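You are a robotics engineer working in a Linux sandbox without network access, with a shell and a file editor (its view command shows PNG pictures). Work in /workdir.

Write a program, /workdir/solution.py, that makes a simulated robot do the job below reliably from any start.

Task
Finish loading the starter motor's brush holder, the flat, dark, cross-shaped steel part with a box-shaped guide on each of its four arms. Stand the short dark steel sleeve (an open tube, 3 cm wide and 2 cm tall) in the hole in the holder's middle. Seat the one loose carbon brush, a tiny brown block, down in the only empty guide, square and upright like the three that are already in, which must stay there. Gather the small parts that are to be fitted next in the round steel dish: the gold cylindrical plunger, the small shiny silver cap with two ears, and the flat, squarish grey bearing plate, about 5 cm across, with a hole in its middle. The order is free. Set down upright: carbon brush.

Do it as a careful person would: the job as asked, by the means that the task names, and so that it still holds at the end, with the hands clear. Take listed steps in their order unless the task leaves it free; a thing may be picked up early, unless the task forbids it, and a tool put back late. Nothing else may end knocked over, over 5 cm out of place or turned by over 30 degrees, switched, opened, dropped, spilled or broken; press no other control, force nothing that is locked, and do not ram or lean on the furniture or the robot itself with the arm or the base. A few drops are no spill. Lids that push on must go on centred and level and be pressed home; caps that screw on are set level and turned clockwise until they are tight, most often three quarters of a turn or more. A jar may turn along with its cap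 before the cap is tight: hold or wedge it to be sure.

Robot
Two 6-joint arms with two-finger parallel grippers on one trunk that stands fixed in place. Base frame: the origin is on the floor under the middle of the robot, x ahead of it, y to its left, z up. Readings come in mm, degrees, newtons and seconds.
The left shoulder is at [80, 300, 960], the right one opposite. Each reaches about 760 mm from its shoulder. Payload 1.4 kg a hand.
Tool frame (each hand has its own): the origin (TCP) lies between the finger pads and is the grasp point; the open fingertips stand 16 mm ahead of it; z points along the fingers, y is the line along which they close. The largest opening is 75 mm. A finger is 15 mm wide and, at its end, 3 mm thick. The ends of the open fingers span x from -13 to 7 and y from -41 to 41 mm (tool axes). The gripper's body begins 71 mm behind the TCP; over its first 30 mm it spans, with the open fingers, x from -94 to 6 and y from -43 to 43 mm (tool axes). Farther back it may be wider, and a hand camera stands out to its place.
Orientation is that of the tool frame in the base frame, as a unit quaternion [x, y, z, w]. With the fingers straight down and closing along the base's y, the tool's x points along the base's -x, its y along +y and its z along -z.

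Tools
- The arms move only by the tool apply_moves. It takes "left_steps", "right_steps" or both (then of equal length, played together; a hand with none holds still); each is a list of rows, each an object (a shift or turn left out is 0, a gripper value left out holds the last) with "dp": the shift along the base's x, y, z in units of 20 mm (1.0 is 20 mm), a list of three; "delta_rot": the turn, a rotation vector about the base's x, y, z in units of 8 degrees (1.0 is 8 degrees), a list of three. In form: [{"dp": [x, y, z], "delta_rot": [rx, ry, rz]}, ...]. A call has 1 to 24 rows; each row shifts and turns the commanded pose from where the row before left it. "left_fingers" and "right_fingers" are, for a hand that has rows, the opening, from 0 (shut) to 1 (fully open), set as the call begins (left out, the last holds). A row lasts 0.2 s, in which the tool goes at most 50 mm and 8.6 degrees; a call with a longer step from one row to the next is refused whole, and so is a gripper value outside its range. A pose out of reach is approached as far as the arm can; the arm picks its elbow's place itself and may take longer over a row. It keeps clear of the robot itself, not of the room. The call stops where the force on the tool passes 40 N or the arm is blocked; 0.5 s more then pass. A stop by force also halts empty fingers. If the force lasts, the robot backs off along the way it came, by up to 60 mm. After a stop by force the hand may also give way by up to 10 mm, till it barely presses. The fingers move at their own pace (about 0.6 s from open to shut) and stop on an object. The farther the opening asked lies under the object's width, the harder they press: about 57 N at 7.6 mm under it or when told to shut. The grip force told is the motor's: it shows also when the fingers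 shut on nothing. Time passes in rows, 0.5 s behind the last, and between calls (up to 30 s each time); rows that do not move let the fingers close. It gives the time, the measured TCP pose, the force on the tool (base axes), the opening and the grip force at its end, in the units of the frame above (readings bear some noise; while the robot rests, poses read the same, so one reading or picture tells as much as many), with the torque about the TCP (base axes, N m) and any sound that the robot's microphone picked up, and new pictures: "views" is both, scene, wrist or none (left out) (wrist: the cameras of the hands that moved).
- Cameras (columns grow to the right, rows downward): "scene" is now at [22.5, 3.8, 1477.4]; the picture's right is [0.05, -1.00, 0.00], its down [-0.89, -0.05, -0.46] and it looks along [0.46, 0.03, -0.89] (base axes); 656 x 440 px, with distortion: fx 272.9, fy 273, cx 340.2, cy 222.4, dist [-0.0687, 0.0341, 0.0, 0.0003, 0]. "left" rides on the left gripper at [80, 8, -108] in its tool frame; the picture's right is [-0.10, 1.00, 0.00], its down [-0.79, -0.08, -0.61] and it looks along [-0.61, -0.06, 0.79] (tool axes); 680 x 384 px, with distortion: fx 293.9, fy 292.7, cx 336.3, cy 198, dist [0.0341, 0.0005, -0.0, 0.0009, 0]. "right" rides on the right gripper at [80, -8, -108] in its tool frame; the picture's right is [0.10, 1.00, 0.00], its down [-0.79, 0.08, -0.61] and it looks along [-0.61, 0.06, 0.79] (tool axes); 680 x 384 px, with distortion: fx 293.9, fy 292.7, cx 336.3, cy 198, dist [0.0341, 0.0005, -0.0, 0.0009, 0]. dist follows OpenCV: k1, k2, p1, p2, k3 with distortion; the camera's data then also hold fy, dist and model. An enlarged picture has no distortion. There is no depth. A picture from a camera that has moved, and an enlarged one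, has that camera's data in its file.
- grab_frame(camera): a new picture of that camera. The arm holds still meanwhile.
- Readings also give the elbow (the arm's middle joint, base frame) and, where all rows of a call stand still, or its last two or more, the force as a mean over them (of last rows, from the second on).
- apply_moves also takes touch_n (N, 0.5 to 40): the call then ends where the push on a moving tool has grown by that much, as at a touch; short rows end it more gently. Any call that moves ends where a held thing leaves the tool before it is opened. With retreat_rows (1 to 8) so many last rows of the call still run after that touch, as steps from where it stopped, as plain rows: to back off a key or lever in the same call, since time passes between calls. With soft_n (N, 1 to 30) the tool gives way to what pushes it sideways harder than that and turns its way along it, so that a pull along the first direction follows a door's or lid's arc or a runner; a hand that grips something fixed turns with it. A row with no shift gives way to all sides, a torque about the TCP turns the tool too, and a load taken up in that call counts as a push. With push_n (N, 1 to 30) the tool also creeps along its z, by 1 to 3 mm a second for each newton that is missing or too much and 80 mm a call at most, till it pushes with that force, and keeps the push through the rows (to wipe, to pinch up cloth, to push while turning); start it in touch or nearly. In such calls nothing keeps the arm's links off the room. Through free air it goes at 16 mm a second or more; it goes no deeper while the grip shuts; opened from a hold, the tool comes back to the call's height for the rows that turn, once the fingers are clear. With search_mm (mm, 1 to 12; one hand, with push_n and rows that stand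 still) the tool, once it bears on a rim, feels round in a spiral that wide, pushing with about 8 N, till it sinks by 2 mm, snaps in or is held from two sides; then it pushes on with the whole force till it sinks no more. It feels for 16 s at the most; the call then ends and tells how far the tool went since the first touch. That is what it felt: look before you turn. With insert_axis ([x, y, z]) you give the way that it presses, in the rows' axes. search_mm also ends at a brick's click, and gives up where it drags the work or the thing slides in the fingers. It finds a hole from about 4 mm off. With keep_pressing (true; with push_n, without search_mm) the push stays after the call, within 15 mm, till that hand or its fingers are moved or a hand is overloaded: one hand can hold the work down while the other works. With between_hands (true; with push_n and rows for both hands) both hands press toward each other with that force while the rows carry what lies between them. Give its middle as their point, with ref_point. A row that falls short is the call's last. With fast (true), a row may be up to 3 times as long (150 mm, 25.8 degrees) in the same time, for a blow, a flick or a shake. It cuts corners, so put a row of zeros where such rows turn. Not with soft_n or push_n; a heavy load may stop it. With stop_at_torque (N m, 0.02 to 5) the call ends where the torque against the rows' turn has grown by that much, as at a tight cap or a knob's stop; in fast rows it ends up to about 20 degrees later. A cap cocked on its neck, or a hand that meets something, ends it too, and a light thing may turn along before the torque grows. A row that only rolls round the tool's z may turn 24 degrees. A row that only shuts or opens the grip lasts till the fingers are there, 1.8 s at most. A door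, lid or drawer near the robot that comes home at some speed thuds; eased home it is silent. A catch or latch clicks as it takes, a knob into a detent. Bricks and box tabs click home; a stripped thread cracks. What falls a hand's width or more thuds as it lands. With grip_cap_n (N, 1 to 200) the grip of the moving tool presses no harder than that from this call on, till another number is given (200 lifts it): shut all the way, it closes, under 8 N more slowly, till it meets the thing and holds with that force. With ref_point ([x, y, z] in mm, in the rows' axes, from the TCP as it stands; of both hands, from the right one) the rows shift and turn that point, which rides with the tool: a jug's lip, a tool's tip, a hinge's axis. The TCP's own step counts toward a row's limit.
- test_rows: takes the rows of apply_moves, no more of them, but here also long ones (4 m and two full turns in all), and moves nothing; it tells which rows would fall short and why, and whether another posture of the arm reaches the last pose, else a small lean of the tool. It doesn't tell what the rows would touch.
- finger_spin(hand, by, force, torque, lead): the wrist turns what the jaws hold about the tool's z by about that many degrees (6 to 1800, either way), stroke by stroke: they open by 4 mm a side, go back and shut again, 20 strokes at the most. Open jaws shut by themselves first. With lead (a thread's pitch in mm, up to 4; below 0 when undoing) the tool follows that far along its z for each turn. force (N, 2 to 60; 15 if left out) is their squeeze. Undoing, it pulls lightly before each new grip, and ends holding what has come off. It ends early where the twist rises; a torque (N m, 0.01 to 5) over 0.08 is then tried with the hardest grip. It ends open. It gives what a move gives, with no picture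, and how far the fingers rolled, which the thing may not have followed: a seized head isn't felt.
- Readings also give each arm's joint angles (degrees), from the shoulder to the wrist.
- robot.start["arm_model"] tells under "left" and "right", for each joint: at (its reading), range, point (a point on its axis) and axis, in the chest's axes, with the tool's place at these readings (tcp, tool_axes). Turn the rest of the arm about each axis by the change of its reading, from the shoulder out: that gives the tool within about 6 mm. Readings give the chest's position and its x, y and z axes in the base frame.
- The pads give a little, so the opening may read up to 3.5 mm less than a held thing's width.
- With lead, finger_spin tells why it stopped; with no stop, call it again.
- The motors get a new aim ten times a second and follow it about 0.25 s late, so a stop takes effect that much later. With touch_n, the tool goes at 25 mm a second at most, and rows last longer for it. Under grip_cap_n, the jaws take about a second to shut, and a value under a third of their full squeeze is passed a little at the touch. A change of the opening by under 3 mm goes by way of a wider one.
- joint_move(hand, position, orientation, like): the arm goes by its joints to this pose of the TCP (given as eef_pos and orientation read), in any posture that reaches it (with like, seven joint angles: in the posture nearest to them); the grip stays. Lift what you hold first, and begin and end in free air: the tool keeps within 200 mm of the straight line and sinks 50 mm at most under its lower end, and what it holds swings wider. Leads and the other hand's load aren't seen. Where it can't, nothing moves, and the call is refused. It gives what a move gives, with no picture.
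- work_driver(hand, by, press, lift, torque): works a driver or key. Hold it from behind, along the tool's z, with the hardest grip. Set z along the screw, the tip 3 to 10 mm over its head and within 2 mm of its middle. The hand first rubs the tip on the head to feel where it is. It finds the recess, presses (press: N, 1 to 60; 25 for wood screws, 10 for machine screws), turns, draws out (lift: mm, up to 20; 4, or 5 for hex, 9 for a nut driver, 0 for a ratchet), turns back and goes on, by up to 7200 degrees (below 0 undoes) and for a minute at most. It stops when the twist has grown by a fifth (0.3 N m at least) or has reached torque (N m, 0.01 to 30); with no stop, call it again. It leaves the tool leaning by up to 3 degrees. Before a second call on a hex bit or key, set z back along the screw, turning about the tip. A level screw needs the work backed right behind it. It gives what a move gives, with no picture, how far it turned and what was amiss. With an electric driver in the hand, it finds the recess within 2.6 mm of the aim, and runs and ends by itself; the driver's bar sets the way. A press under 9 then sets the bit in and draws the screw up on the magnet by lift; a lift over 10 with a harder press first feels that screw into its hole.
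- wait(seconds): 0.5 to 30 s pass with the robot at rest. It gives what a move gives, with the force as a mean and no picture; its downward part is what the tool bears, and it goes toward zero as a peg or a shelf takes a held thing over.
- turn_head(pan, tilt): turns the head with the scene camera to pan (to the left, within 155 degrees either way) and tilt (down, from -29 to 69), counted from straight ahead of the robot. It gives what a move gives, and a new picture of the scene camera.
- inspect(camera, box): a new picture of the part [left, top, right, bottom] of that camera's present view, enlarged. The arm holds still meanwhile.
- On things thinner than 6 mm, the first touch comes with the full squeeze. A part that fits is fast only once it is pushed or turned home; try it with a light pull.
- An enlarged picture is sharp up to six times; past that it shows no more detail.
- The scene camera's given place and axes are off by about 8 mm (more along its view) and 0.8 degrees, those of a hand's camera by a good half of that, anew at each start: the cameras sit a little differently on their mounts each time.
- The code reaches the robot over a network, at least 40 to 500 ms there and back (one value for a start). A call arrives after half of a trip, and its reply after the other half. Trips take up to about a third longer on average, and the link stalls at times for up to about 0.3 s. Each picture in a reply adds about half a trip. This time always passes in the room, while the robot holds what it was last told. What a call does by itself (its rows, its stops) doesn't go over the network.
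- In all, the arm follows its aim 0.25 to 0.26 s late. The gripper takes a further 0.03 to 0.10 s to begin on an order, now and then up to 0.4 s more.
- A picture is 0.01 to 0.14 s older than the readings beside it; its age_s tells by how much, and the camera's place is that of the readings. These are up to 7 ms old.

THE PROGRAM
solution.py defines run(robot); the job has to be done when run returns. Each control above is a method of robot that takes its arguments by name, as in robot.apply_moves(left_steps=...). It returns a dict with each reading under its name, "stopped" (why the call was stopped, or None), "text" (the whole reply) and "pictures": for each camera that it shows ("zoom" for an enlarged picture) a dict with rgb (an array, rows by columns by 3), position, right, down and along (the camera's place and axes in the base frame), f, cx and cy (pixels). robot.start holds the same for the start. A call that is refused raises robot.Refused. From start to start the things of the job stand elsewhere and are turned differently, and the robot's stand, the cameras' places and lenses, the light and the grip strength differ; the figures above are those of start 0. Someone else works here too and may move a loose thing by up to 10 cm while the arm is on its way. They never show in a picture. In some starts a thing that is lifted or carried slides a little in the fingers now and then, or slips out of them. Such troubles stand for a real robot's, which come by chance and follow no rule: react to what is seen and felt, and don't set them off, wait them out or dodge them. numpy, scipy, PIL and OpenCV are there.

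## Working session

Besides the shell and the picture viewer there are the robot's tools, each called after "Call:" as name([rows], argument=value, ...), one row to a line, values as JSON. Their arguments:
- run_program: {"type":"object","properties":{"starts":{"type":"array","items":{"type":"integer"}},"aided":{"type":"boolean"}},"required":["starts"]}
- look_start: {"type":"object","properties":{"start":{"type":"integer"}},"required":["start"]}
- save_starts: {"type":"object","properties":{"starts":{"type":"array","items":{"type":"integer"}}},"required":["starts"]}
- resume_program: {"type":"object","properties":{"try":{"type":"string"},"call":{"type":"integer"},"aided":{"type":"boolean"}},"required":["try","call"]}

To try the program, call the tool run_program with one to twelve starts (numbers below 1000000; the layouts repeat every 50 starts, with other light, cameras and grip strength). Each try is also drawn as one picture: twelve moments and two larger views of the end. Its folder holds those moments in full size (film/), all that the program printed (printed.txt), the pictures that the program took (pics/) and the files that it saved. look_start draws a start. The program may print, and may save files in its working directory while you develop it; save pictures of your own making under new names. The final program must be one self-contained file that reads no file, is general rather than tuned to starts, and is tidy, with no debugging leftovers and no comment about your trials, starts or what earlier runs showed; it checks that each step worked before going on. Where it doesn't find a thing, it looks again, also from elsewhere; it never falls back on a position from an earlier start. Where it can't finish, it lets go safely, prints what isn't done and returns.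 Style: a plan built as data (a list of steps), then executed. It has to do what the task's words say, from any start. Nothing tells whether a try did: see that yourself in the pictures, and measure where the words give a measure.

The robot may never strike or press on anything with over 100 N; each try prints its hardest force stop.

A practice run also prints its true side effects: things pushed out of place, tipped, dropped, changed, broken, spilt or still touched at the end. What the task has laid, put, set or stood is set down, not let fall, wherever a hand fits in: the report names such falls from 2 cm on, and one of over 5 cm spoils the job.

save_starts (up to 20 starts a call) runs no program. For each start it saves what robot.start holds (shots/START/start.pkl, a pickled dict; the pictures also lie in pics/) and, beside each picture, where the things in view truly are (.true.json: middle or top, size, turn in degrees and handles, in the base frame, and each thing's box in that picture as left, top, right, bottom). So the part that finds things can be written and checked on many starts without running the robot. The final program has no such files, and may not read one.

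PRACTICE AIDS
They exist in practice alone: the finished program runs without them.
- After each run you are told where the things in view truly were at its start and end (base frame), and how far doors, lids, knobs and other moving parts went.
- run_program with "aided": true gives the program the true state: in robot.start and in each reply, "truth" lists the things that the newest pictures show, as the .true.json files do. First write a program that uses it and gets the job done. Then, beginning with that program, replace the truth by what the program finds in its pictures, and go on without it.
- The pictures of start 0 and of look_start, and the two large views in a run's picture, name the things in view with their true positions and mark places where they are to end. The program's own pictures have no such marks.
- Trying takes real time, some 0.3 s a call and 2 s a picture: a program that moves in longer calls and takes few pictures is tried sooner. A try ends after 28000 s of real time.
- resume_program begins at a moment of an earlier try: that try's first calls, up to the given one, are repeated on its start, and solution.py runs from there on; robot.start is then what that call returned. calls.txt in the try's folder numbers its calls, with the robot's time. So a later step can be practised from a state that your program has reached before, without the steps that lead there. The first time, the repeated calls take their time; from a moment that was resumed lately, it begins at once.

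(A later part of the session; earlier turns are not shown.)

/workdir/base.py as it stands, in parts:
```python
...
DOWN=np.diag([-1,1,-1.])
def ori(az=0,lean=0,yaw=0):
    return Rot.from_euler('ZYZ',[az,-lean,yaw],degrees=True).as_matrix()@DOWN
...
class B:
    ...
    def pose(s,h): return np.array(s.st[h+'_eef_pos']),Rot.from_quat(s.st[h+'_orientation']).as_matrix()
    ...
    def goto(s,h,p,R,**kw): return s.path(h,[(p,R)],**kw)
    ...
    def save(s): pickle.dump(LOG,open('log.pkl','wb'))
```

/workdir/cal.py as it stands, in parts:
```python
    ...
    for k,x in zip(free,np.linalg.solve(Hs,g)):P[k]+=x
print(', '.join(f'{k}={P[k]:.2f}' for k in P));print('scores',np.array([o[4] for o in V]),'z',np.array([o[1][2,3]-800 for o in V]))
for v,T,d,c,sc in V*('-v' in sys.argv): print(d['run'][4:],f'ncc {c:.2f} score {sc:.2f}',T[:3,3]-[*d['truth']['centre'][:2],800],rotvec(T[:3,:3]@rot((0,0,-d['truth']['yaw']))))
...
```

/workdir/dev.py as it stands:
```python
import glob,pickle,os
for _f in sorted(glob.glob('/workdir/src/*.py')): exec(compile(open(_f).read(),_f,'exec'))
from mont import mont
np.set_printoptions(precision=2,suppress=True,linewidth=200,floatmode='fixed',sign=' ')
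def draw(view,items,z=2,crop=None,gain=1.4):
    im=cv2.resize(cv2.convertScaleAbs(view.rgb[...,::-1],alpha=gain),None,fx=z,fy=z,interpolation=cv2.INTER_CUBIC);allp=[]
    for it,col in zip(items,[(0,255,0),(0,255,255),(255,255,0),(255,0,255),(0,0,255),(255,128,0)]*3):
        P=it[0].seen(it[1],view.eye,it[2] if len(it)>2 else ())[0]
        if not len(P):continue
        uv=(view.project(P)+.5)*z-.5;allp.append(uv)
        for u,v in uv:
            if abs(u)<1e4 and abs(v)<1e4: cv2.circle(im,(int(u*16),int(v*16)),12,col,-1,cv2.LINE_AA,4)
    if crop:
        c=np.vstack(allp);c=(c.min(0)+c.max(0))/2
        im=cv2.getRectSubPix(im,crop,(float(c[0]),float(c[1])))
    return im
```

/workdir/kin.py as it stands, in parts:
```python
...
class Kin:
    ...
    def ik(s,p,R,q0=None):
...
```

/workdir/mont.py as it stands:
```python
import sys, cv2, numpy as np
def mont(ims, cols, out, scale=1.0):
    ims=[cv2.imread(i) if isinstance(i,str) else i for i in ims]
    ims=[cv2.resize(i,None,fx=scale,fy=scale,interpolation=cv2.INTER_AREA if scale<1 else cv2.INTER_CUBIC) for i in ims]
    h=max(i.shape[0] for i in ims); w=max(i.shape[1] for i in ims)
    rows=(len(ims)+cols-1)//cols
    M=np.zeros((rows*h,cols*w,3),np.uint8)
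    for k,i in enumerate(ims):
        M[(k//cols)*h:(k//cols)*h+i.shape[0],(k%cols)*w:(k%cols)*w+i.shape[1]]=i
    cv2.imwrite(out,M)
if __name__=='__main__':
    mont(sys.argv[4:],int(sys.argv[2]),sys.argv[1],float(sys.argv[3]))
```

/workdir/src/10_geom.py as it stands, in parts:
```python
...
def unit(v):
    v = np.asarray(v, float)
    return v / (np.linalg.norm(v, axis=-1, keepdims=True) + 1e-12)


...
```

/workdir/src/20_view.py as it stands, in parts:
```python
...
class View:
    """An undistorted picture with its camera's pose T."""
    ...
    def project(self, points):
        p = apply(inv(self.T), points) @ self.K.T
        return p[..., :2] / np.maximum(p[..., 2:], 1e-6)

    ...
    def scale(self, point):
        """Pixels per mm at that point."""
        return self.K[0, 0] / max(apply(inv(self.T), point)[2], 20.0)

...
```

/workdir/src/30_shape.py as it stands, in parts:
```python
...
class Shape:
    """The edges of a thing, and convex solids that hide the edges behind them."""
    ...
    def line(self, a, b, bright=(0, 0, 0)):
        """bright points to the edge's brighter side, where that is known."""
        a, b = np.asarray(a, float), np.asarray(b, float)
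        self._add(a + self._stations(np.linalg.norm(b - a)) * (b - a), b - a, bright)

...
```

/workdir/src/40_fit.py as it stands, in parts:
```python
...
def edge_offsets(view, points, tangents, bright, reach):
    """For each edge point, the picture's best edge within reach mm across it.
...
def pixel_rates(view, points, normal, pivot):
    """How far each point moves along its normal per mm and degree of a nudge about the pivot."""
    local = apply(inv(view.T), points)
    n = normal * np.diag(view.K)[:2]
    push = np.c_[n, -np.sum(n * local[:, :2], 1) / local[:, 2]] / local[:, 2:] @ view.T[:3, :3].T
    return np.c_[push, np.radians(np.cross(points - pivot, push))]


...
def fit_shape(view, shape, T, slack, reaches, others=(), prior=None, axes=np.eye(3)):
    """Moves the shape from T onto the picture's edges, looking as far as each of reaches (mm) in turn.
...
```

```bash
cd /workdir && cat > t8.py <<'E'
from dev import *
from kin import Kin
S=pickle.load(open('shots/0/start.pkl','rb'))
def tool(closing_az,lean,side=0):
    return rot((0,0,closing_az-90))@rot((side,0,0))@rot((0,-lean,0))@np.diag([-1,1,-1.])
k=Kin(S['arm_model']['right'])
print('cells: j3/j4/j6')
for g in[(470,-76),(520,-76),(520,-176),(570,-76),(570,-126),(570,-176)]:
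    for ca,leans in((0,(-10,-20,-25,-30,-35)),(180,(20,30,35,40,45)),(90,(15,20,25,30,35))):
      row=''
      for lean in leans:
        R=tool(ca,lean);p=np.array([*g,817.])-R@[3,0,16]
        q,e=k.ik(p,R,[20,50,70,60,90,110-ca])
        row+=f'  {lean:3d}:{q[2]:3.0f}/{q[3]:2.0f}/{q[5]:4.0f}' if e<.1 else f'  {lean:3d}:    --     '
      print(g,f'{ca:3d}',row)
E
python3 t8.py; grep -n "" runs/008_start23/calls.txt | sed -n '174,178p' | cut -c1-250; python3 - <<'E'
import pickle
L=pickle.load(open('/workdir/runs/008_start23/log.pkl','rb'))
for n in(13,19,174,175):print([ (k,v) for k,v in L[n][1].items() if k not in('pictures','cmd','truth','text') and not k.startswith('left')][-6:]);print(L[n][1]['text'][-420:])
E
```

```text
cells: j3/j4/j6
(470, -76)   0   -10: 84/51/ 110  -20: 89/44/ 107  -25: 92/41/ 106  -30: 93/37/ 105  -35: 95/34/ 104
(470, -76) 180    20: 76/51/ -62   30: 83/43/ -64   35: 87/39/ -65   40: 90/36/ -66   45: 93/32/ -66
(470, -76)  90    15: 75/47/  28   20: 83/39/  28   25: 90/31/  28   30: 97/23/  28   35:103/15/  28
(520, -76)   0   -10: 63/61/ 108  -20: 70/53/ 105  -25: 72/50/ 104  -30: 74/47/ 103  -35: 76/44/ 102
(520, -76) 180    20: 52/62/ -65   30: 63/53/ -66   35: 67/49/ -67   40: 70/46/ -68   45: 74/42/ -68
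(520, -76)  90    15: 52/57/  25   20: 64/47/  25   25: 74/37/  26   30: 82/28/  25   35: 90/20/  25
(520, -176)   0   -10: 71/59/  96  -20: 73/56/  92  -25: 74/55/  91  -30: 74/54/  89  -35: 74/54/  87
(520, -176) 180    20: 67/59/ -76   30: 71/56/ -80   35: 72/55/ -81   40: 74/54/ -83   45: 74/54/ -85
(520, -176)  90    15: 72/47/  15   20: 81/38/  15   25: 89/29/  15   30: 97/20/  15   35:104/11/  14
(570, -76)   0   -10:    --       -20: 38/69/ 104  -25: 43/65/ 103  -30: 47/61/ 102  -35: 50/58/ 101
(570, -76) 180    20:    --        30:    --        35: 32/67/ -69   40: 40/62/ -70   45: 45/57/ -70
(570, -76)  90    15:    --        20: 31/62/  23   25: 51/47/  23   30: 63/36/  23   35: 73/26/  22
(570, -126)   0   -10: 35/75/ 101  -20: 44/68/  98  -25: 47/65/  97  -30: 49/63/  95  -35: 50/62/  94
(570, -126) 180    20:    --        30: 35/70/ -74   35: 41/66/ -76   40: 45/63/ -77   45: 48/61/ -78
(570, -126)  90    15: 27/68/  18   20: 50/52/  18   25: 63/41/  18   30: 73/31/  18   35: 82/21/  18
(570, -176)   0   -10: 41/73/  95  -20: 45/69/  92  -25: 46/68/  91  -30: 47/67/  89  -35: 47/67/  87
(570, -176) 180    20: 33/76/ -78   30: 41/71/ -81   35: 43/69/ -82   40: 45/68/ -84   45: 46/67/ -86
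(570, -176)  90    15: 44/60/  13   20: 59/47/  13   25: 70/37/  13   30: 80/27/  13   35: 88/17/  13
174:174 174.5 s apply_moves
175:175 177.6 s apply_moves
176:176 178.6 s apply_moves
177:177 179.9 s apply_moves
178:178 181.1 s wait
[('right_joint angles', [12.2, 65.6, 0.0, 30.0, 77.2, 65.9, 103.3]), ('right_elbow', [313.6, -247.3, 1068.8]), ("right joints allow a turn about the tool's z of", [10.0, 0.0]), ('chest position', [-0.0, -0.1, 960.0]), ('chest axes', [[1.0, 0.0, 0.0], [0.0, 1.0, 0.0], [0.0, 0.0, 1.0]]), ('head pan, tilt', [0.1, 55.1])]
.143]
right_contact_force: [-12.9, -2.5, -1.0]
right_ft_torque: [-0.03, -0.1, 0.02]
right_gripper_width: 11.4
right_grip_force: 0.1
right_joint angles: [12.2, 65.6, 0.0, 30.0, 77.2, 65.9, 103.3]
right_elbow: [313.6, -247.3, 1068.8]
right joints allow a turn about the tool's z of: [10.0, 0.0]
chest position: [-0.0, -0.1, 960.0]
chest axes: [[1.0, 0.0, 0.0], [0.0, 1.0, 0.0], [0.0, 0.0, 1.0]]
head pan, tilt: [0.1, 55.1]
[('right_joint angles', [12.2, 65.7, 0.0, 31.4, 74.3, 65.9, 103.2]), ('right_elbow', [314.5, -243.8, 1067.9]), ("right joints allow a turn about the tool's z of", [10.0, -10.0]), ('chest position', [-0.0, -0.1, 960.0]), ('chest axes', [[1.0, 0.0, 0.0], [0.0, 1.0, 0.0], [0.0, 0.0, 1.0]]), ('head pan, tilt', [0.1, 55.1])]
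7]
right_contact_force: [-11.7, -1.3, -2.0]
right_ft_torque: [0.02, -0.31, -0.03]
right_gripper_width: 11.4
right_grip_force: 0.0
right_joint angles: [12.2, 65.7, 0.0, 31.4, 74.3, 65.9, 103.2]
right_elbow: [314.5, -243.8, 1067.9]
right joints allow a turn about the tool's z of: [10.0, -10.0]
chest position: [-0.0, -0.1, 960.0]
chest axes: [[1.0, 0.0, 0.0], [0.0, 1.0, 0.0], [0.0, 0.0, 1.0]]
head pan, tilt: [0.1, 55.1]
[("right joints allow a turn about the tool's z of", [10.0, 0.0]), ('chest position', [-0.1, -0.1, 960.0]), ('chest axes', [[1.0, 0.0, 0.0001], [0.0, 1.0, 0.0], [-0.0001, 0.0, 1.0]]), ('head pan, tilt', [0.1, 55.1]), ('stops so far', '1, the hardest at 40 N'), ('stopped in row 1 (right hand)', 'the force on the tool passed its limit at 40 N (the readings are from after the stop); the commanded pose is now the measured one')]
w: [323.2, -243.6, 1044.9]
right joints allow a turn about the tool's z of: [10.0, 0.0]
chest position: [-0.1, -0.1, 960.0]
chest axes: [[1.0, 0.0, 0.0001], [0.0, 1.0, 0.0], [-0.0001, 0.0, 1.0]]
head pan, tilt: [0.1, 55.1]
stops so far: 1, the hardest at 40 N
stopped in row 1 (right hand): the force on the tool passed its limit at 40 N (the readings are from after the stop); the commanded pose is now the measured one
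[('right_elbow', [249.1, -350.0, 1157.5]), ("right joints allow a turn about the tool's z of", [140.0, -100.0]), ('chest position', [-0.0, -0.1, 960.0]), ('chest axes', [[1.0, 0.0, 0.0], [0.0, 1.0, 0.0], [0.0, 0.0, 1.0]]), ('head pan, tilt', [0.1, 55.1]), ('stops so far', '1, the hardest at 40 N')]
1.1]
right_ft_torque: [0.04, 0.06, -0.05]
right_gripper_width: 0.2
right_grip_force: 39.1
right_joint angles: [-14.0, 41.0, 0.0, 75.1, 68.2, 85.0, -16.7]
right_elbow: [249.1, -350.0, 1157.5]
right joints allow a turn about the tool's z of: [140.0, -100.0]
chest position: [-0.0, -0.1, 960.0]
chest axes: [[1.0, 0.0, 0.0], [0.0, 1.0, 0.0], [0.0, 0.0, 1.0]]
head pan, tilt: [0.1, 55.1]
stops so far: 1, the hardest at 40 N
```

```bash
cd /workdir
cat > e6.py <<'E'
def run(robot):
    b=B(robot);h='right';k=Kin(robot.start['arm_model'][h])
    b.goto('right',[300,-400,1000],DOWN)
    b.goto(h,[420,-300,920],ori(-40,0,0),fingers=.16)
    R=ori(-90,-30,0)
    for j3 in(75,58,50,45,40):
        for x in np.arange(450,620,1.):
            P=np.array([x,-260,865.]);q,e=k.ik(P,R,[0,50,70,60,90,90])
            if q[2]<j3:break
        for up,step in((15,2.5),(8,2)):
            out=[];hi=[]
            for n in range(6):
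                b.goto(h,P+[0,0,up],R,step=5 if n else 20);hi.append(b.pose(h)[0]-P-[0,0,up])
                b.goto(h,P,R,step=step+.01,tag=f'rep{j3}_{up}')
                out.append(b.pose(h)[0]-P)
            out=np.array(out[1:]);print(j3,up,'mean',out.mean(0).round(1),'sd',out.std(0).round(2),'hi',np.mean(hi[1:],0).round(1))
    b.save()
E
cat base.py kin.py e6.py > solution.py
```

```text
(no output)
```

Call:
run_program(starts=[23,0,9], aided=true)

```text
start 23: the program ran to its end; ended at 167 s after 122 calls; force stops 0; side effects: none; picture: runs/009_start23/film.png
truly, at the start (base frame, mm): keeper sleeve middle [470.0, -61.0, 809.0], turned 30.0 degrees; bore of the brush holder top [570.0, -50.0, 800.0], turned -90.0 degrees; worn carbon brush middle [600.0, -192.0, 807.0], turned 13.0 degrees; right brush guide top [570.0, -76.0, 803.0], turned -90.0 degrees; solenoid plunger middle [498.0, 67.0, 809.0], turned 71.0 degrees; dish top [620.0, 150.0, 814.0], turned -90.0 degrees; shaft cap middle [568.0, 28.0, 807.0], turned 142.0 degrees; steel parts dish middle [620.0, 150.0, 821.0], turned -90.0 degrees; carbon brush middle [545.0, -50.0, 810.0], turned -90.0 degrees; brush holder middle [570.0, -50.0, 806.0], turned -90.0 degrees; carbon brush middle [596.0, -50.0, 810.0], turned -90.0 degrees; carbon brush middle [570.0, -24.0, 810.0], turned -90.0 degrees; scrap of emery cloth middle [762.0, -115.0, 806.0], its own corners [[746.0, -72.0, 805.0], [742.0, -157.0, 807.0], [779.0, -158.0, 806.0], [782.0, -74.0, 807.0]], 94% lying open
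truly, at the end (base frame, mm): keeper sleeve middle [470.0, -61.0, 809.0], turned 30.0 degrees; bore of the brush holder top [570.0, -50.0, 800.0], turned -90.0 degrees; worn carbon brush middle [600.0, -192.0, 807.0], turned 13.0 degrees; right brush guide top [570.0, -76.0, 803.0], turned -90.0 degrees; solenoid plunger middle [498.0, 67.0, 809.0], turned 71.0 degrees; dish top [620.0, 150.0, 814.0], turned -90.0 degrees; shaft cap middle [568.0, 28.0, 807.0], turned 142.0 degrees; steel parts dish middle [620.0, 150.0, 821.0], turned -90.0 degrees; brush holder middle [570.0, -50.0, 806.0], turned -90.0 degrees; carbon brush middle [596.0, -50.0, 810.0], turned -90.0 degrees; spring coil middle [770.0, -243.0, 809.0], slid to 0.0 (shut 0.0, open 5.0); spring coil middle [772.0, -238.0, 809.0], slid to 0.0 (shut 0.0, open 5.0); brush spring middle [774.0, -233.0, 809.0], turned -110.0 degrees; carbon brush middle [570.0, -24.0, 810.0], turned -90.0 degrees; scrap of emery cloth middle [762.0, -115.0, 806.0], its own corners [[746.0, -72.0, 805.0], [742.0, -157.0, 807.0], [779.0, -158.0, 806.0], [782.0, -74.0, 807.0]], 94% lying open; green screwdriver middle [855.0, -256.0, 814.0], turned -156.0 degrees
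truly, parts that move: centre plate turns from 0 (shut) to 360 (open) degrees: 0 at the start, 0 to 0 on the way, 0 at the end; spring coil slides from 0 (shut) to 5 (open) mm: 0 at the start, 0 to 0 on the way, 0 at the end
75 15 mean [ 1.4 -0.2  4.9] sd [0.62 0.18 0.55] hi [-1.6  0.5 -4.7]
75 8 mean [ 1.8 -0.7  4.5] sd [0.29 0.13 0.35] hi [-0.8  0.1 -2.2]
58 15 mean [ 1.  -1.7  4.3] sd [0.66 0.24 0.95] hi [-0.4 -1.5 -2.1]
58 8 mean [ 1.  -1.3  4.2] sd [0.69 0.26 1.36] hi [-0.6 -0.7 -1.3]
50 15 mean [ 0.6 -1.7  2.4] sd [0.87 0.13 1.95] hi [ 0.4 -1.5 -0.3]
50 8 mean [ 0.8 -1.2  1.9] sd [0.36 0.24 1.05] hi [-0.3 -0.9 -2.4]
45 15 mean [ 0.4 -1.2  2. ] sd [0.83 0.28 2.42] hi [ 0.2 -1.2 -0.4]
45 8 mean [ 0.4 -1.1  1.4] sd [0.92 0.04 1.76] hi [ 0.3 -1.  -0.4]
40 15 mean [ 1.5 -1.6 -4.5] sd [1.   0.62 0.85] hi [14.8 -3.5 -0.3]
40 8 mean [ 2.  -1.1 -4. ] sd [0.69 0.31 1.4 ] hi [ 6.2 -2.2 -6. ]

start 0: the program ran to its end; ended at 170 s after 122 calls; force stops 0; side effects: none; picture: runs/009_start0/film.png
truly, at the start (base frame, mm): keeper sleeve middle [357.0, -18.0, 809.0], turned -175.0 degrees; bore of the brush holder top [470.0, -100.0, 800.0], turned -90.0 degrees; worn carbon brush middle [328.0, -305.0, 807.0], turned -34.0 degrees; right brush guide top [470.0, -126.0, 803.0], turned -90.0 degrees; solenoid plunger middle [488.0, 50.0, 809.0], turned 4.0 degrees; dish top [486.0, 165.0, 814.0], turned 175.0 degrees; shaft cap middle [565.0, -88.0, 807.0], turned 87.0 degrees; bearing plate middle [345.0, 327.0, 804.0], turned -167.0 degrees; steel parts dish middle [486.0, 165.0, 821.0], turned 175.0 degrees; carbon brush middle [445.0, -100.0, 810.0], turned -90.0 degrees; carbon brush middle [470.0, -74.0, 810.0], turned -90.0 degrees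; brush holder middle [470.0, -100.0, 806.0], turned -90.0 degrees; carbon brush middle [496.0, -100.0, 810.0], turned -90.0 degrees
truly, at the end (base frame, mm): keeper sleeve middle [357.0, -18.0, 809.0], turned -175.0 degrees; bore of the brush holder top [470.0, -100.0, 800.0], turned -90.0 degrees; worn carbon brush middle [328.0, -305.0, 807.0], turned -34.0 degrees; right brush guide top [470.0, -126.0, 803.0], turned -90.0 degrees; solenoid plunger middle [488.0, 50.0, 809.0], turned 4.0 degrees; dish top [486.0, 165.0, 814.0], turned 175.0 degrees; shaft cap middle [565.0, -88.0, 807.0], turned 87.0 degrees; bearing plate middle [345.0, 327.0, 804.0], turned -167.0 degrees; steel parts dish middle [486.0, 165.0, 821.0], turned 175.0 degrees; spring coil middle [670.0, -293.0, 809.0], slid to 0.0 (shut 0.0, open 5.0); spring coil middle [672.0, -288.0, 809.0], slid to 0.0 (shut 0.0, open 5.0); brush spring middle [674.0, -283.0, 809.0], turned -110.0 degrees; scrap of emery cloth middle [662.0, -165.0, 806.0], its own corners [[646.0, -122.0, 805.0], [642.0, -207.0, 807.0], [679.0, -208.0, 806.0], [682.0, -124.0, 807.0]], 94% lying open; brush spring middle [695.0, -190.0, 809.0], turned 20.0 degrees; spring coil middle [700.0, -188.0, 809.0], slid to 0.0 (shut 0.0, open 5.0); spring coil middle [705.0, -186.0, 809.0], slid to 0.0 (shut 0.0, open 5.0)
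truly, parts that move: spring coil slides from 0 (shut) to 5 (open) mm: 0 at the start, 0 to 0 on the way, 0 at the end
75 15 mean [ 0.8 -0.5  3.8] sd [0.66 0.44 0.67] hi [-1.8  0.  -5.7]
75 8 mean [ 0.5 -0.7  3.6] sd [0.39 0.1  0.3 ] hi [-1.6 -0.4 -3.4]
58 15 mean [ 1.  -2.   3.9] sd [0.56 0.25 0.87] hi [-1.6 -1.6 -5.6]
58 8 mean [ 1.  -1.6  4. ] sd [0.59 0.2  0.61] hi [-1.  -1.3 -2.7]
50 15 mean [ 0.5 -1.9  3.8] sd [0.27 0.19 0.56] hi [-1.3 -1.5 -4.8]
50 8 mean [-0.1 -1.5  2.4] sd [0.43 0.1  0.53] hi [-1.9 -1.2 -4.2]
45 15 mean [ 1.1 -1.9  4.6] sd [0.49 0.15 0.97] hi [-0.8 -1.5 -3.3]
45 8 mean [ 0.6 -1.6  3.6] sd [0.33 0.17 0.86] hi [-0.6 -1.2 -1.5]
40 15 mean [ 0.6 -1.7  4.1] sd [0.72 0.26 1.21] hi [-0.8 -1.3 -3.6]
40 8 mean [-0.1 -1.   2.2] sd [0.53 0.33 0.97] hi [-1. -1. -3.]

start 9: the program ran to its end; ended at 179 s after 122 calls; force stops 0; side effects: none; picture: runs/009_start9/film.png
truly, at the start (base frame, mm): keeper sleeve middle [533.0, -67.0, 809.0], turned -50.0 degrees; bore of the brush holder top [520.0, -150.0, 800.0], turned -90.0 degrees; worn carbon brush middle [471.0, -374.0, 807.0], turned 65.0 degrees; right brush guide top [520.0, -176.0, 803.0], turned -90.0 degrees; solenoid plunger middle [375.0, 42.0, 809.0], turned 9.0 degrees; dish top [570.0, 50.0, 814.0], turned -90.0 degrees; shaft cap middle [593.0, -144.0, 807.0], turned 110.0 degrees; bearing plate middle [574.0, 166.0, 804.0], turned 180.0 degrees; steel parts dish middle [570.0, 50.0, 821.0], turned -90.0 degrees; carbon brush middle [495.0, -150.0, 810.0], turned -90.0 degrees; brush holder middle [520.0, -150.0, 806.0], turned -90.0 degrees; carbon brush middle [520.0, -125.0, 810.0], turned -90.0 degrees; carbon brush middle [546.0, -150.0, 810.0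], turned -90.0 degrees
truly, at the end (base frame, mm): keeper sleeve middle [533.0, -67.0, 809.0], turned -50.0 degrees; bore of the brush holder top [520.0, -150.0, 800.0], turned -90.0 degrees; worn carbon brush middle [471.0, -374.0, 807.0], turned 65.0 degrees; right brush guide top [520.0, -176.0, 803.0], turned -90.0 degrees; solenoid plunger middle [375.0, 42.0, 809.0], turned 9.0 degrees; dish top [570.0, 50.0, 814.0], turned -90.0 degrees; shaft cap middle [593.0, -144.0, 807.0], turned 110.0 degrees; bearing plate middle [574.0, 166.0, 804.0], turned 180.0 degrees; steel parts dish middle [570.0, 50.0, 821.0], turned -90.0 degrees; carbon brush middle [546.0, -150.0, 810.0], turned -90.0 degrees; brush holder middle [520.0, -150.0, 806.0], turned -90.0 degrees; carbon brush middle [495.0, -150.0, 810.0], turned -90.0 degrees; carbon brush middle [520.0, -125.0, 810.0], turned -90.0 degrees; scrap of emery cloth middle [712.0, -215.0, 806.0], its own corners [[696.0, -172.0, 805.0], [692.0, -257.0, 807.0], [729.0, -258.0, 806.0], [732.0, -174.0, 807.0]], 94% lying open; brush spring middle [724.0, -333.0, 809.0], turned -110.0 degrees; spring coil middle [722.0, -338.0, 809.0], slid to 0.0 (shut 0.0, open 5.0)
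truly, parts that move: centre plate turns from 0 (shut) to 360 (open) degrees: 0 at the start, 0 to 0 on the way, 0 at the end; spring coil slides from 0 (shut) to 5 (open) mm: 0 at the start, 0 to 0 on the way, 0 at the end
75 15 mean [ 1.  -0.2  4.4] sd [0.24 0.05 0.32] hi [-2.   0.3 -6.1]
75 8 mean [ 0.6 -0.5  3.9] sd [0.41 0.08 0.3 ] hi [-1.7 -0.1 -3.2]
58 15 mean [ 1.4 -2.1  6. ] sd [0.32 0.34 0.6 ] hi [-0.9 -1.6 -4. ]
58 8 mean [ 0.9 -1.7  4.7] sd [0.21 0.19 0.33] hi [-1.  -1.1 -2. ]
50 15 mean [ 1.  -2.   5.5] sd [0.51 0.18 0.79] hi [-0.8 -1.5 -3.1]
50 8 mean [ 1.1 -1.5  5.1] sd [0.25 0.17 0.43] hi [-0.6 -1.4 -1.3]
45 15 mean [ 1.2 -1.7  5.5] sd [0.37 0.25 0.61] hi [-0.4 -2.  -2.1]
45 8 mean [ 0.6 -1.4  4.5] sd [0.29 0.3  1.  ] hi [-0.7 -1.3 -1.4]
40 15 mean [ 0.2 -1.4  3.4] sd [0.15 0.1  0.42] hi [-0.7 -1.1 -3.4]
40 8 mean [ 0.4 -1.   3.1] sd [0.46 0.26 0.75] hi [-0.3 -1.  -1.6]
```

```bash
cd /workdir
cat > t7.py <<'E'
from dev import *
DS=pickle.load(open('ds.pkl','rb'))
sel=[d for d in DS if d['run']=='007_start18' and d['tag'] in('fw',)][:3]+[d for d in DS if d['run']=='007_start28' and d['tag'] in('side',)]+[d for d in DS if d['run']=='007_start5' and d['tag'] in('side',)][:1]
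ims=[]
for d in sel:
    im=cv2.convertScaleAbs(d['pic']['rgb'][...,::-1],alpha=1.5)
    if d['tag']=='fw':
        v=View(d['pic']);v.T=inv(d['tool'])@v.told;w=d['width']/2;print(w,v.T[:3,3])
        for g in(-1,1):
            for x in(7,-3):
              for z in(16,6,-4,-14,-24):
                u=v.project([x,g*w,z]);cv2.circle(im,(int(u[0]),int(u[1])),2,(0,255,0) if x>0 else (0,0,255),-1)
    ims.append(im)
mont(ims,2,'v/m1.png',1.35)
E
python3 t7.py
```

```text
0.0 [  79.35   -8.27 -107.61]
11.15 [  79.53   -8.05 -107.64]
37.25 [  79.38   -8.00 -107.72]
```

View /workdir/v/m1.png

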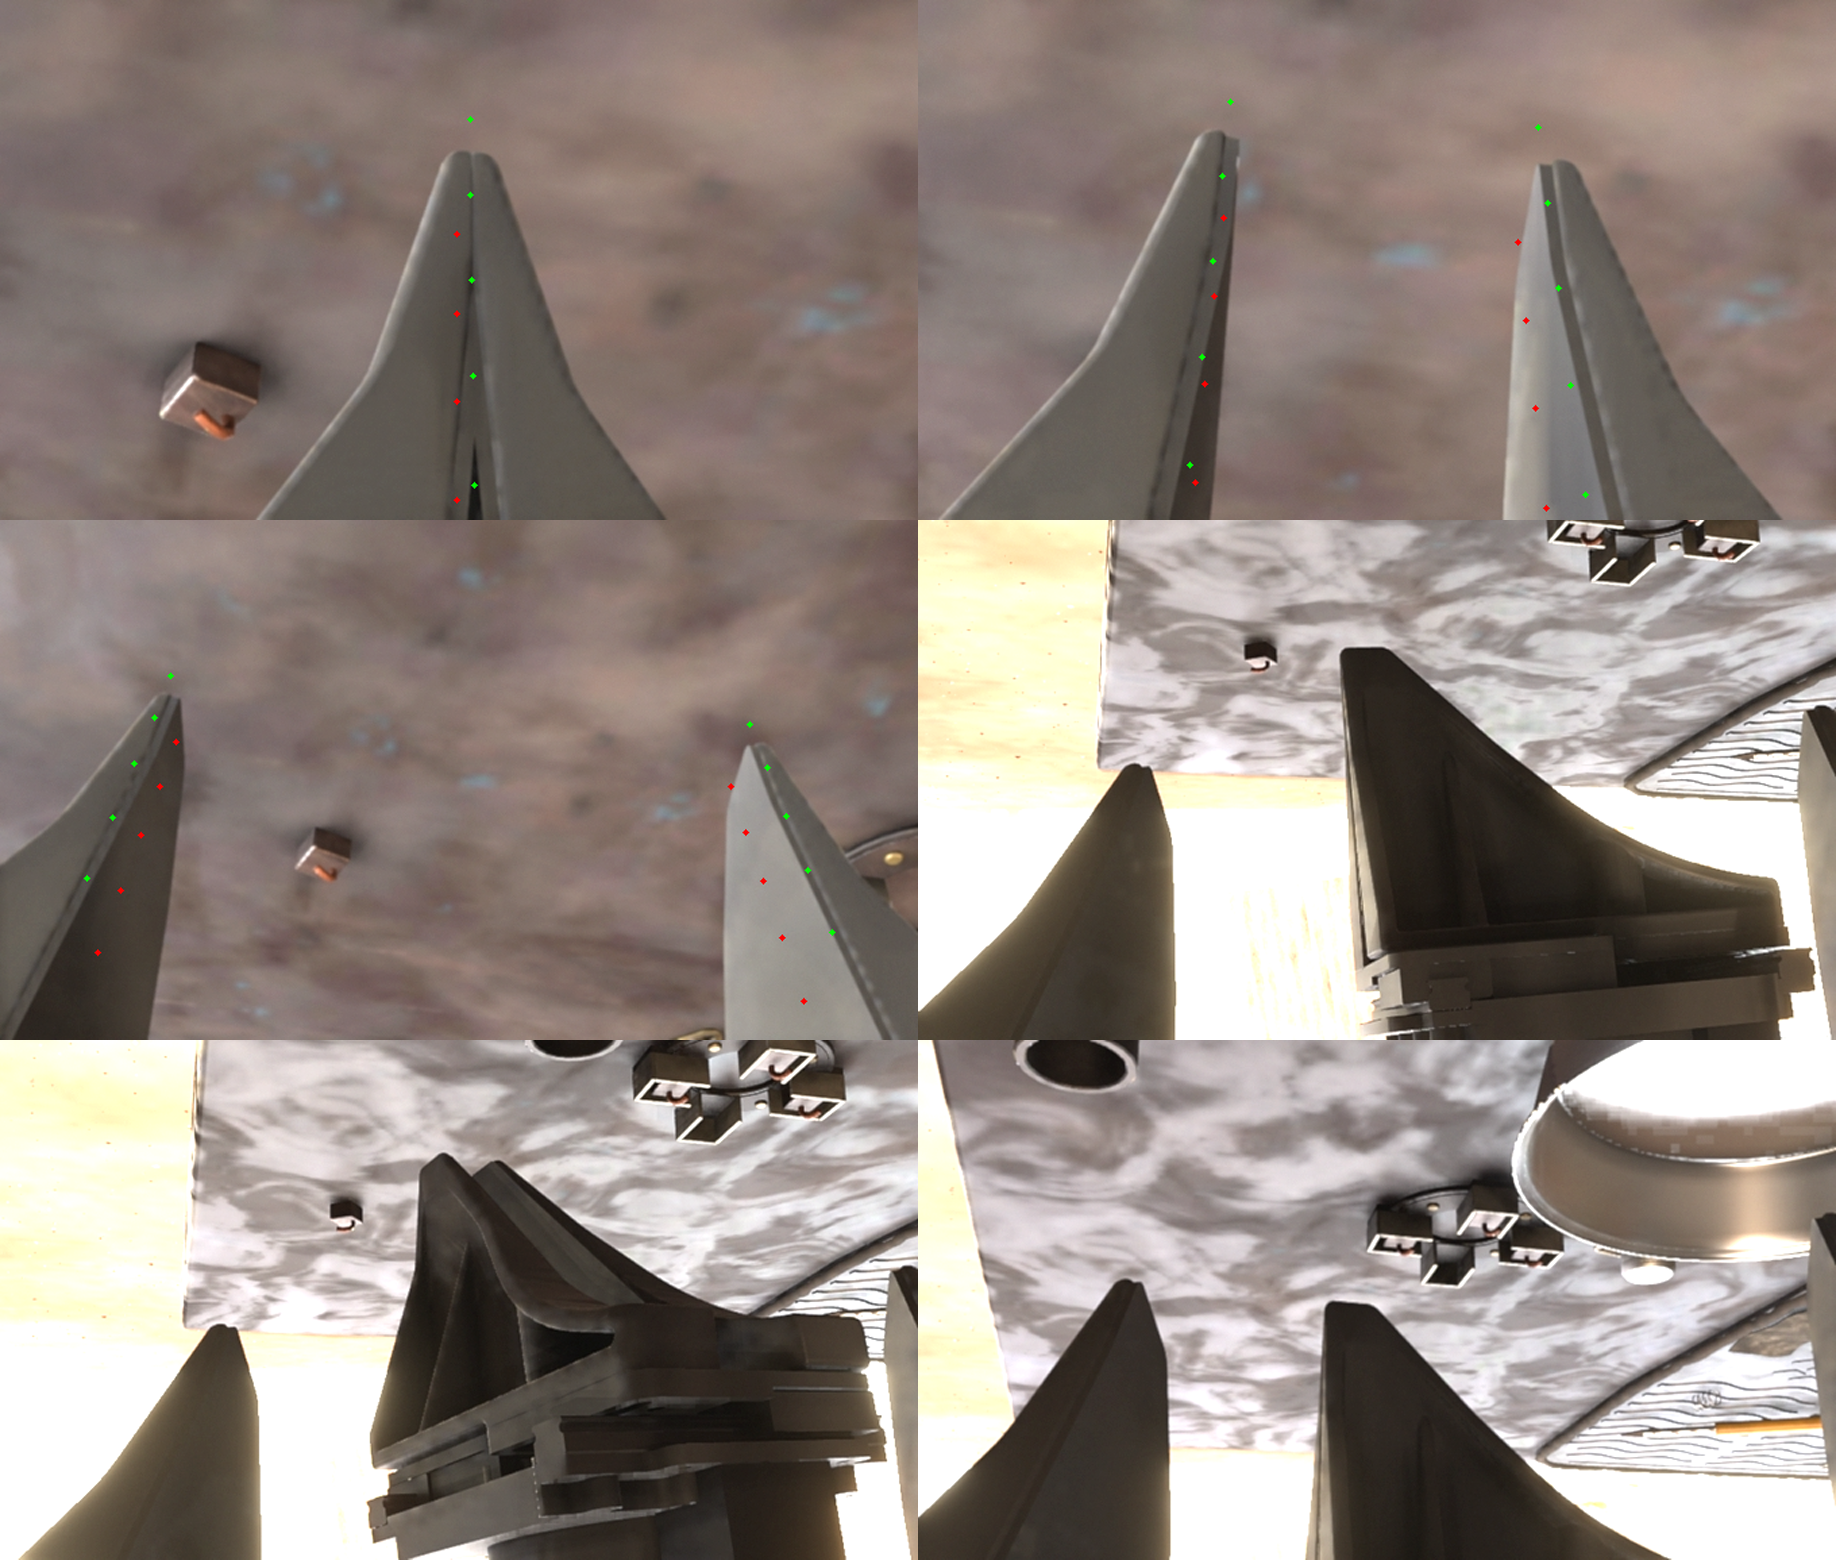

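```bash
cd /workdir && cat >> shp.py <<'E'
def fingers(width=30.,ya=0.3,yb=2.6,y1=3.6,yk=9.5,zk=-11.,y2=17.,yp=0.6,xt=-2.,xb=-27.,yc=0.3,y0=0.,sp=0.8):
    s=Shape(sp)
    for g in(-1,1):
        A=lambda x,y,z:(x,g*(width/2+y),z)
        s.line(A(7,ya,16),A(7,yb,16));s.line(A(7,y1,14),A(7,yk,zk));s.line(A(7,yk,zk),A(7,y2,-25))
        s.line(A(7,y0,15),A(7,yp,-20))
        if width>20:s.line(A(6,y0,16),A(xt,y0,16));s.line(A(xt,y0,16),A(xb,yc,-10))
    return s
E
cat > calf.py <<'E'
from dev import *
import sys,inspect
exec(open('shp.py').read())
DS=pickle.load(open('ds.pkl','rb'))
fn=fingers;P={k:float(v.default) for k,v in inspect.signature(fn).parameters.items()};P.pop('width');free=[k for k in P if k not in['sp','ya','yb']]
G={}
for d in DS:
    if d['tag']=='fw' and d['width']>5:
        v=View(d['pic']);v.T=inv(d['tool'])@v.told;G.setdefault((d['run'],d['hand']),[]).append((v,d['width']))
T={}
for k,vs in G.items():
    v,w=max(vs,key=lambda a:a[1]);s=fn(w,**P);t=time.time()
    fs=[fit_shape(v,s,pose((a,b,0)),(6,6,6,.01,.01,.01),[3,2,1.5,1,.7],prior=np.eye(4)) for a in(-8,-4,0,4,8) for b in(-8,-4,0,4,8)]
    f=max(fs,key=lambda f:f.score);T[k]=f.p;print(k,[a[1] for a in vs],f.p,round(f.score,2),sum(np.linalg.norm(g.p-f.p)<1 for g in fs),round(time.time()-t,1))
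for reach in[1.5,1.5,1.2,1,1,.8,.6,.6,.5,.4,.4,.4,.3,.3]:
    n=len(free);H=np.eye(n+3*len(G))*.02;g=np.zeros(len(H))
    for i,(k,vs) in enumerate(G.items()):
        for v,w in vs:
            s=fn(w,**P);W=s.points+T[k];keep,nm,off,q=edge_offsets(v,W,s.tangents,s.bright,reach);A=pixel_rates(v,W[keep],nm,T[k])[:,:3];sc=v.scale(T[k])
            Jm=np.zeros((keep.sum(),len(H)));Jm[:,n+3*i:n+3*i+3]=A
            for j,p in enumerate(free):
                for e in(1e-3,-1e-3):
                    s2=fn(w,**{**P,p:P[p]+e})
                    if len(s2.points)==len(s.points):break
                Jm[:,j]=np.sum((s2.points-s.points)[keep]/e*A,1)
            wt=q/(1+(off/(.4*reach*sc))**2)**2/(.5*sc)**2;H+=Jm.T*wt@Jm;g+=Jm.T*wt@off
    x=np.linalg.solve(H,g)
    for j,p in enumerate(free):P[p]+=x[j]
    for i,k in enumerate(G):T[k]=T[k]+x[n+3*i:n+3*i+3]
print(', '.join(f'{k}={P[k]:.2f}' for k in P));print('mean',np.mean(list(T.values()),0))
for k,vs in G.items():
    fs=[fit_shape(v,fn(w,**P),pose(T[k]),(6,6,6,.01,.01,.01),[.7,.5,.4,.4]) for v,w in vs]
    print(k,T[k],*[f'{f.p-T[k]} {f.score:.2f}' for f in fs])
k=list(G)[3];mont([draw(v,[(fn(w,**P),pose(T[k]))],2,None) for v,w in G[k]],1,'v/m1.png',.9)
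E
python3 calf.py
```

```text
('006_start0', 'right') [11.9, 29.9, 74.8, 74.8] [-4.75 -1.19 -3.10] 0.44 3 0.6
('007_start5', 'right') [22.2, 75.0] [-4.00  0.35  3.72] 0.4 2 0.8
('007_start5', 'left') [21.9, 74.9] [ 2.66 -0.59 -8.28] 0.34 2 0.8
('007_start18', 'right') [22.3, 74.5] [-3.41  0.71  1.64] 0.43 1 0.8
('007_start18', 'left') [22.0, 75.1] [ 0.48 -0.72  6.35] 0.37 2 0.6
('007_start28', 'right') [22.0, 75.0] [ 8.13  5.35 -2.36] 0.45 1 0.5
('007_start28', 'left') [21.8, 75.2] [ 1.95  0.66 -5.36] 0.43 1 0.5
ya=0.30, yb=2.60, y1=3.35, yk=7.76, zk=-10.22, y2=13.96, yp=1.54, xt=-3.67, xb=-26.65, yc=0.18, y0=-0.13, sp=0.80
mean [ 0.17  0.45 -0.98]
('006_start0', 'right') [-6.25 -2.42  1.92] [ 3.04 -0.16 -4.78] 0.62 [ 1.50 -0.14 -2.99] 0.54 [-1.54 -0.58  2.22] 0.83 [ 0.07 -0.13  0.07] 0.28
('007_start5', 'right') [-2.67  0.38  3.26] [-0.10  0.00  0.16] 0.72 [ 0.08  0.04 -0.11] 0.65
('007_start5', 'left') [ 3.77 -0.38 -9.53] [-0.00 -0.02  0.00] 0.61 [ 0.04  0.04 -0.29] 0.60
('007_start18', 'right') [-4.04  0.59  0.81] [-0.45  0.02  0.92] 0.70 [ 0.18  0.08 -0.13] 0.71
('007_start18', 'left') [ 0.89 -0.87  6.10] [ 0.15  0.06 -0.25] 0.72 [-0.08 -0.09  0.06] 0.70
('007_start28', 'right') [ 7.79  5.28 -3.27] [-0.53  0.02  1.01] 0.71 [ 0.02  0.01 -0.14] 0.72
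('007_start28', 'left') [ 1.74  0.57 -6.14] [ 0.86  0.00 -1.64] 0.77 [-0.12  0.05 -0.05] 0.75
```

View /workdir/v/m1.png

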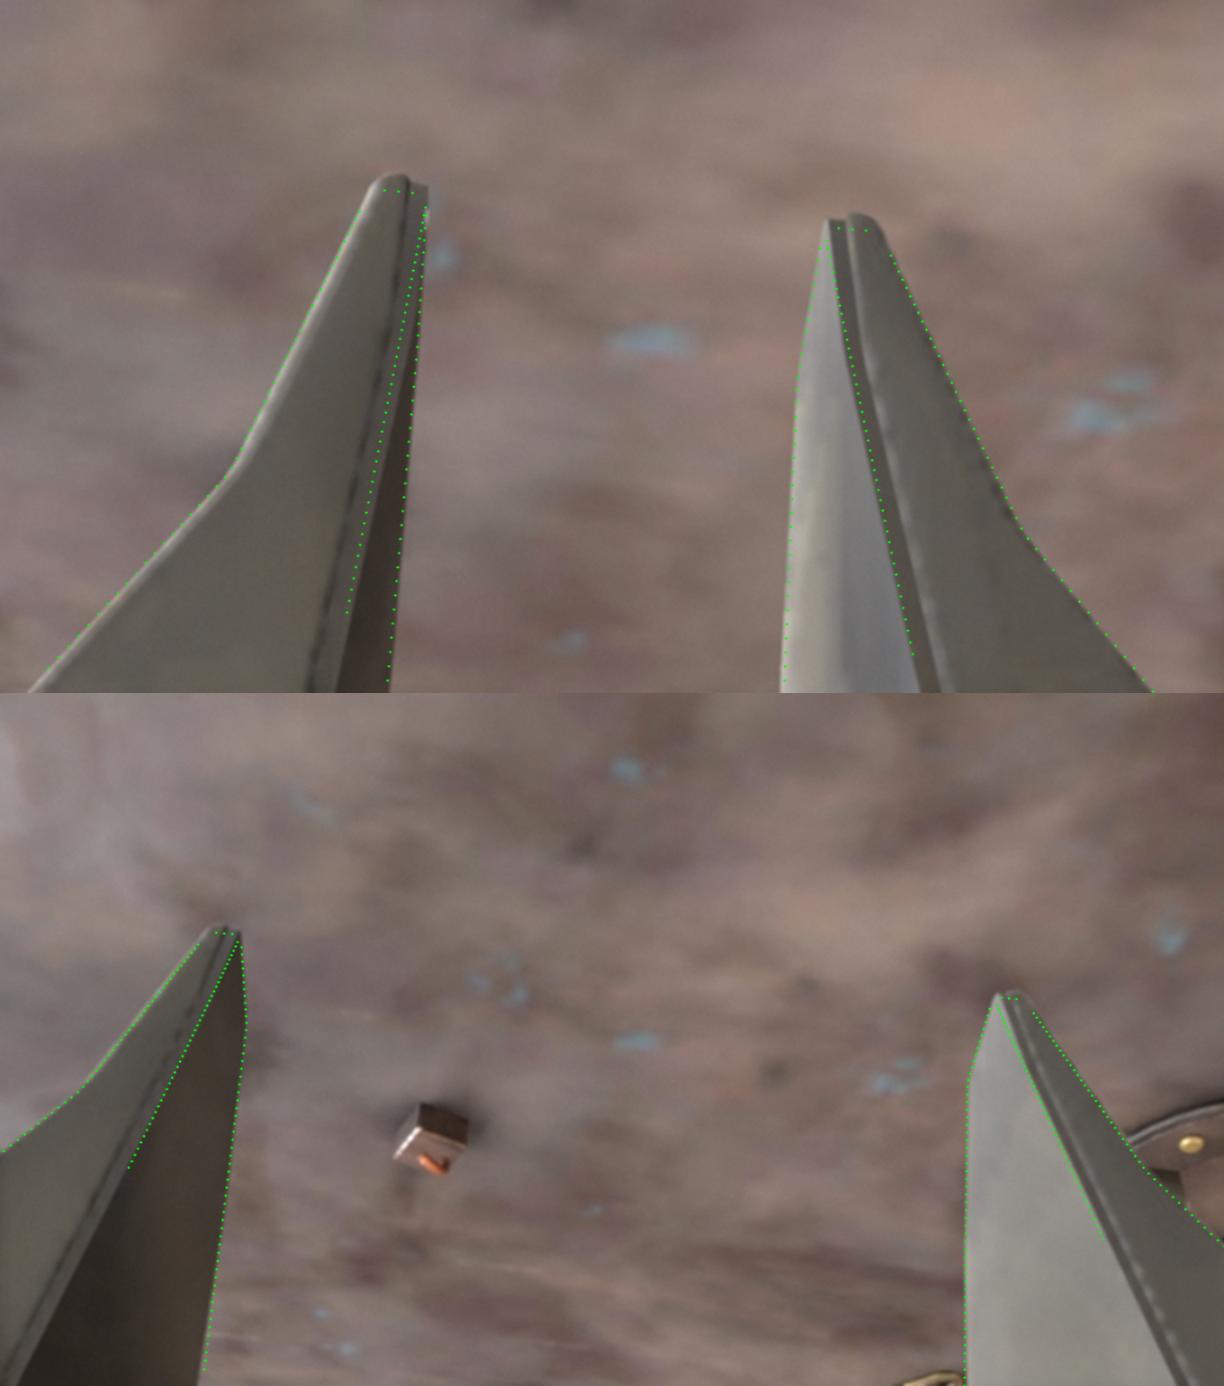

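```bash
cd /workdir && python3 - <<'E'
import re
s=open('shp.py').read()
s=s[:s.index('def fingers')]+'''def fingers(width=30.,y1=3.55,yk=7.76,zk=-11.2,y2=13.5,yp=1.54,xt=-3.67,xb=-25.65,yc=0.18,y0=-0.13,sp=0.8):
    s=Shape(sp)
    for g in(-1,1):
        A=lambda x,y,z:(x,g*(width/2+y),z)
        for k in range(3):s.line(A(7,0.2,16),A(7,2.6,16))
        s.line(A(7,y1,14),A(7,yk,zk));s.line(A(7,yk,zk),A(7,y2,-25))
        s.line(A(7,y0,15),A(7,yp,-20))
        if width>25:s.line(A(6,y0,16),A(xt,y0,16));s.line(A(xt,y0,16),A(xb,yc,-10))
    return s
'''
open('shp.py','w').write(s)
s=open('calf.py').read()
a=s.index("    v,w=max(vs");b=s.index("for reach in[1.5")
s=s[:a]+'''    v,w=min(vs,key=lambda a:a[1]);s=fn(w,**P);t=time.time();ray=unit(np.array([7,0,10])-v.eye);a1=unit(np.cross(ray,[0,1,0]));a2=np.cross(ray,a1);AX=np.array([a1,a2,ray]).T
    fs=[fit_shape(v,s,pose(a*a1+b*a2),(6,6,.5,.01,.01,.01),[2.5,1.5,1,.7,.5],prior=np.eye(4),axes=AX) for a in range(-12,13,3) for b in range(-12,13,3)]
    f=max(fs,key=lambda f:f.score);n1=sum(np.linalg.norm(g.p-f.p)<1 for g in fs);s1=f.score;ray=unit(f.p+[7,0,10]-v.eye)
    v,w=max(vs,key=lambda a:a[1]);s=fn(w,**P)
    fs=[fit_shape(v,s,pose(f.p+c*ray),(1,1,6,.01,.01,.01),[1.5,1,.7,.5],axes=AX) for c in range(-21,22,3)]
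    f=max(fs,key=lambda f:f.score);T[k]=f.p;print(k,AX.T@f.p,round(s1,2),n1,round(f.score,2),sum(np.linalg.norm(g.p-f.p)<1 for g in fs),round(time.time()-t,1))
'''+s[b:]
s=s.replace("['sp','ya','yb']","['sp']")
open('calf.py','w').write(s)
E
python3 calf.py
```

```text
('006_start0', 'right') [ 4.39  3.19  6.64] 0.6 8 0.71 1 2.5
('007_start5', 'right') [ 0.13 -0.13  4.47] 0.51 5 0.64 4 2.9
('007_start5', 'left') [ 1.30  0.90 -8.84] 0.43 8 0.54 2 2.9
('007_start18', 'right') [ 2.69 -0.47  2.95] 0.52 7 0.68 3 2.9
('007_start18', 'left') [-4.18  0.68  5.16] 0.51 5 0.68 4 2.8
('007_start28', 'right') [-5.24 -5.58 -6.10] 0.67 6 0.66 4 2.0
('007_start28', 'left') [ 1.59 -0.24 -5.83] 0.58 6 0.71 4 1.7
y1=3.27, yk=7.75, zk=-10.77, y2=13.55, yp=1.36, xt=-4.04, xb=-26.46, yc=0.22, y0=-0.10, sp=0.80
mean [ 0.18  0.37 -0.49]
('006_start0', 'right') [-7.26 -2.84  3.61] [ 0.51  0.00 -0.93] 0.77 [ 0.26 -0.02 -0.54] 0.79 [-1.40 -0.57  2.38] 0.79 [ 0.47 -0.32 -1.07] 0.81
('007_start5', 'right') [-2.47  0.37  3.43] [-0.28  0.03  0.59] 0.68 [ 0.03  0.02  0.02] 0.65
('007_start5', 'left') [ 3.78 -0.40 -8.87] [-0.46 -0.05  1.06] 0.62 [ 0.02 -0.01 -0.07] 0.57
('007_start18', 'right') [-3.78  0.59  0.86] [-0.58  0.01  1.31] 0.67 [ 0.04  0.05  0.00] 0.70
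('007_start18', 'left') [ 1.04 -0.87  6.29] [ 0.42  0.14 -1.14] 0.68 [-0.13 -0.09 -0.12] 0.68
('007_start28', 'right') [ 7.91  5.25 -2.97] [-0.66  0.04  1.44] 0.72 [-0.01  0.04 -0.28] 0.69
('007_start28', 'left') [ 2.01  0.52 -5.80] [ 0.36  0.02 -0.76] 0.75 [-0.07 -0.00  0.02] 0.71
```

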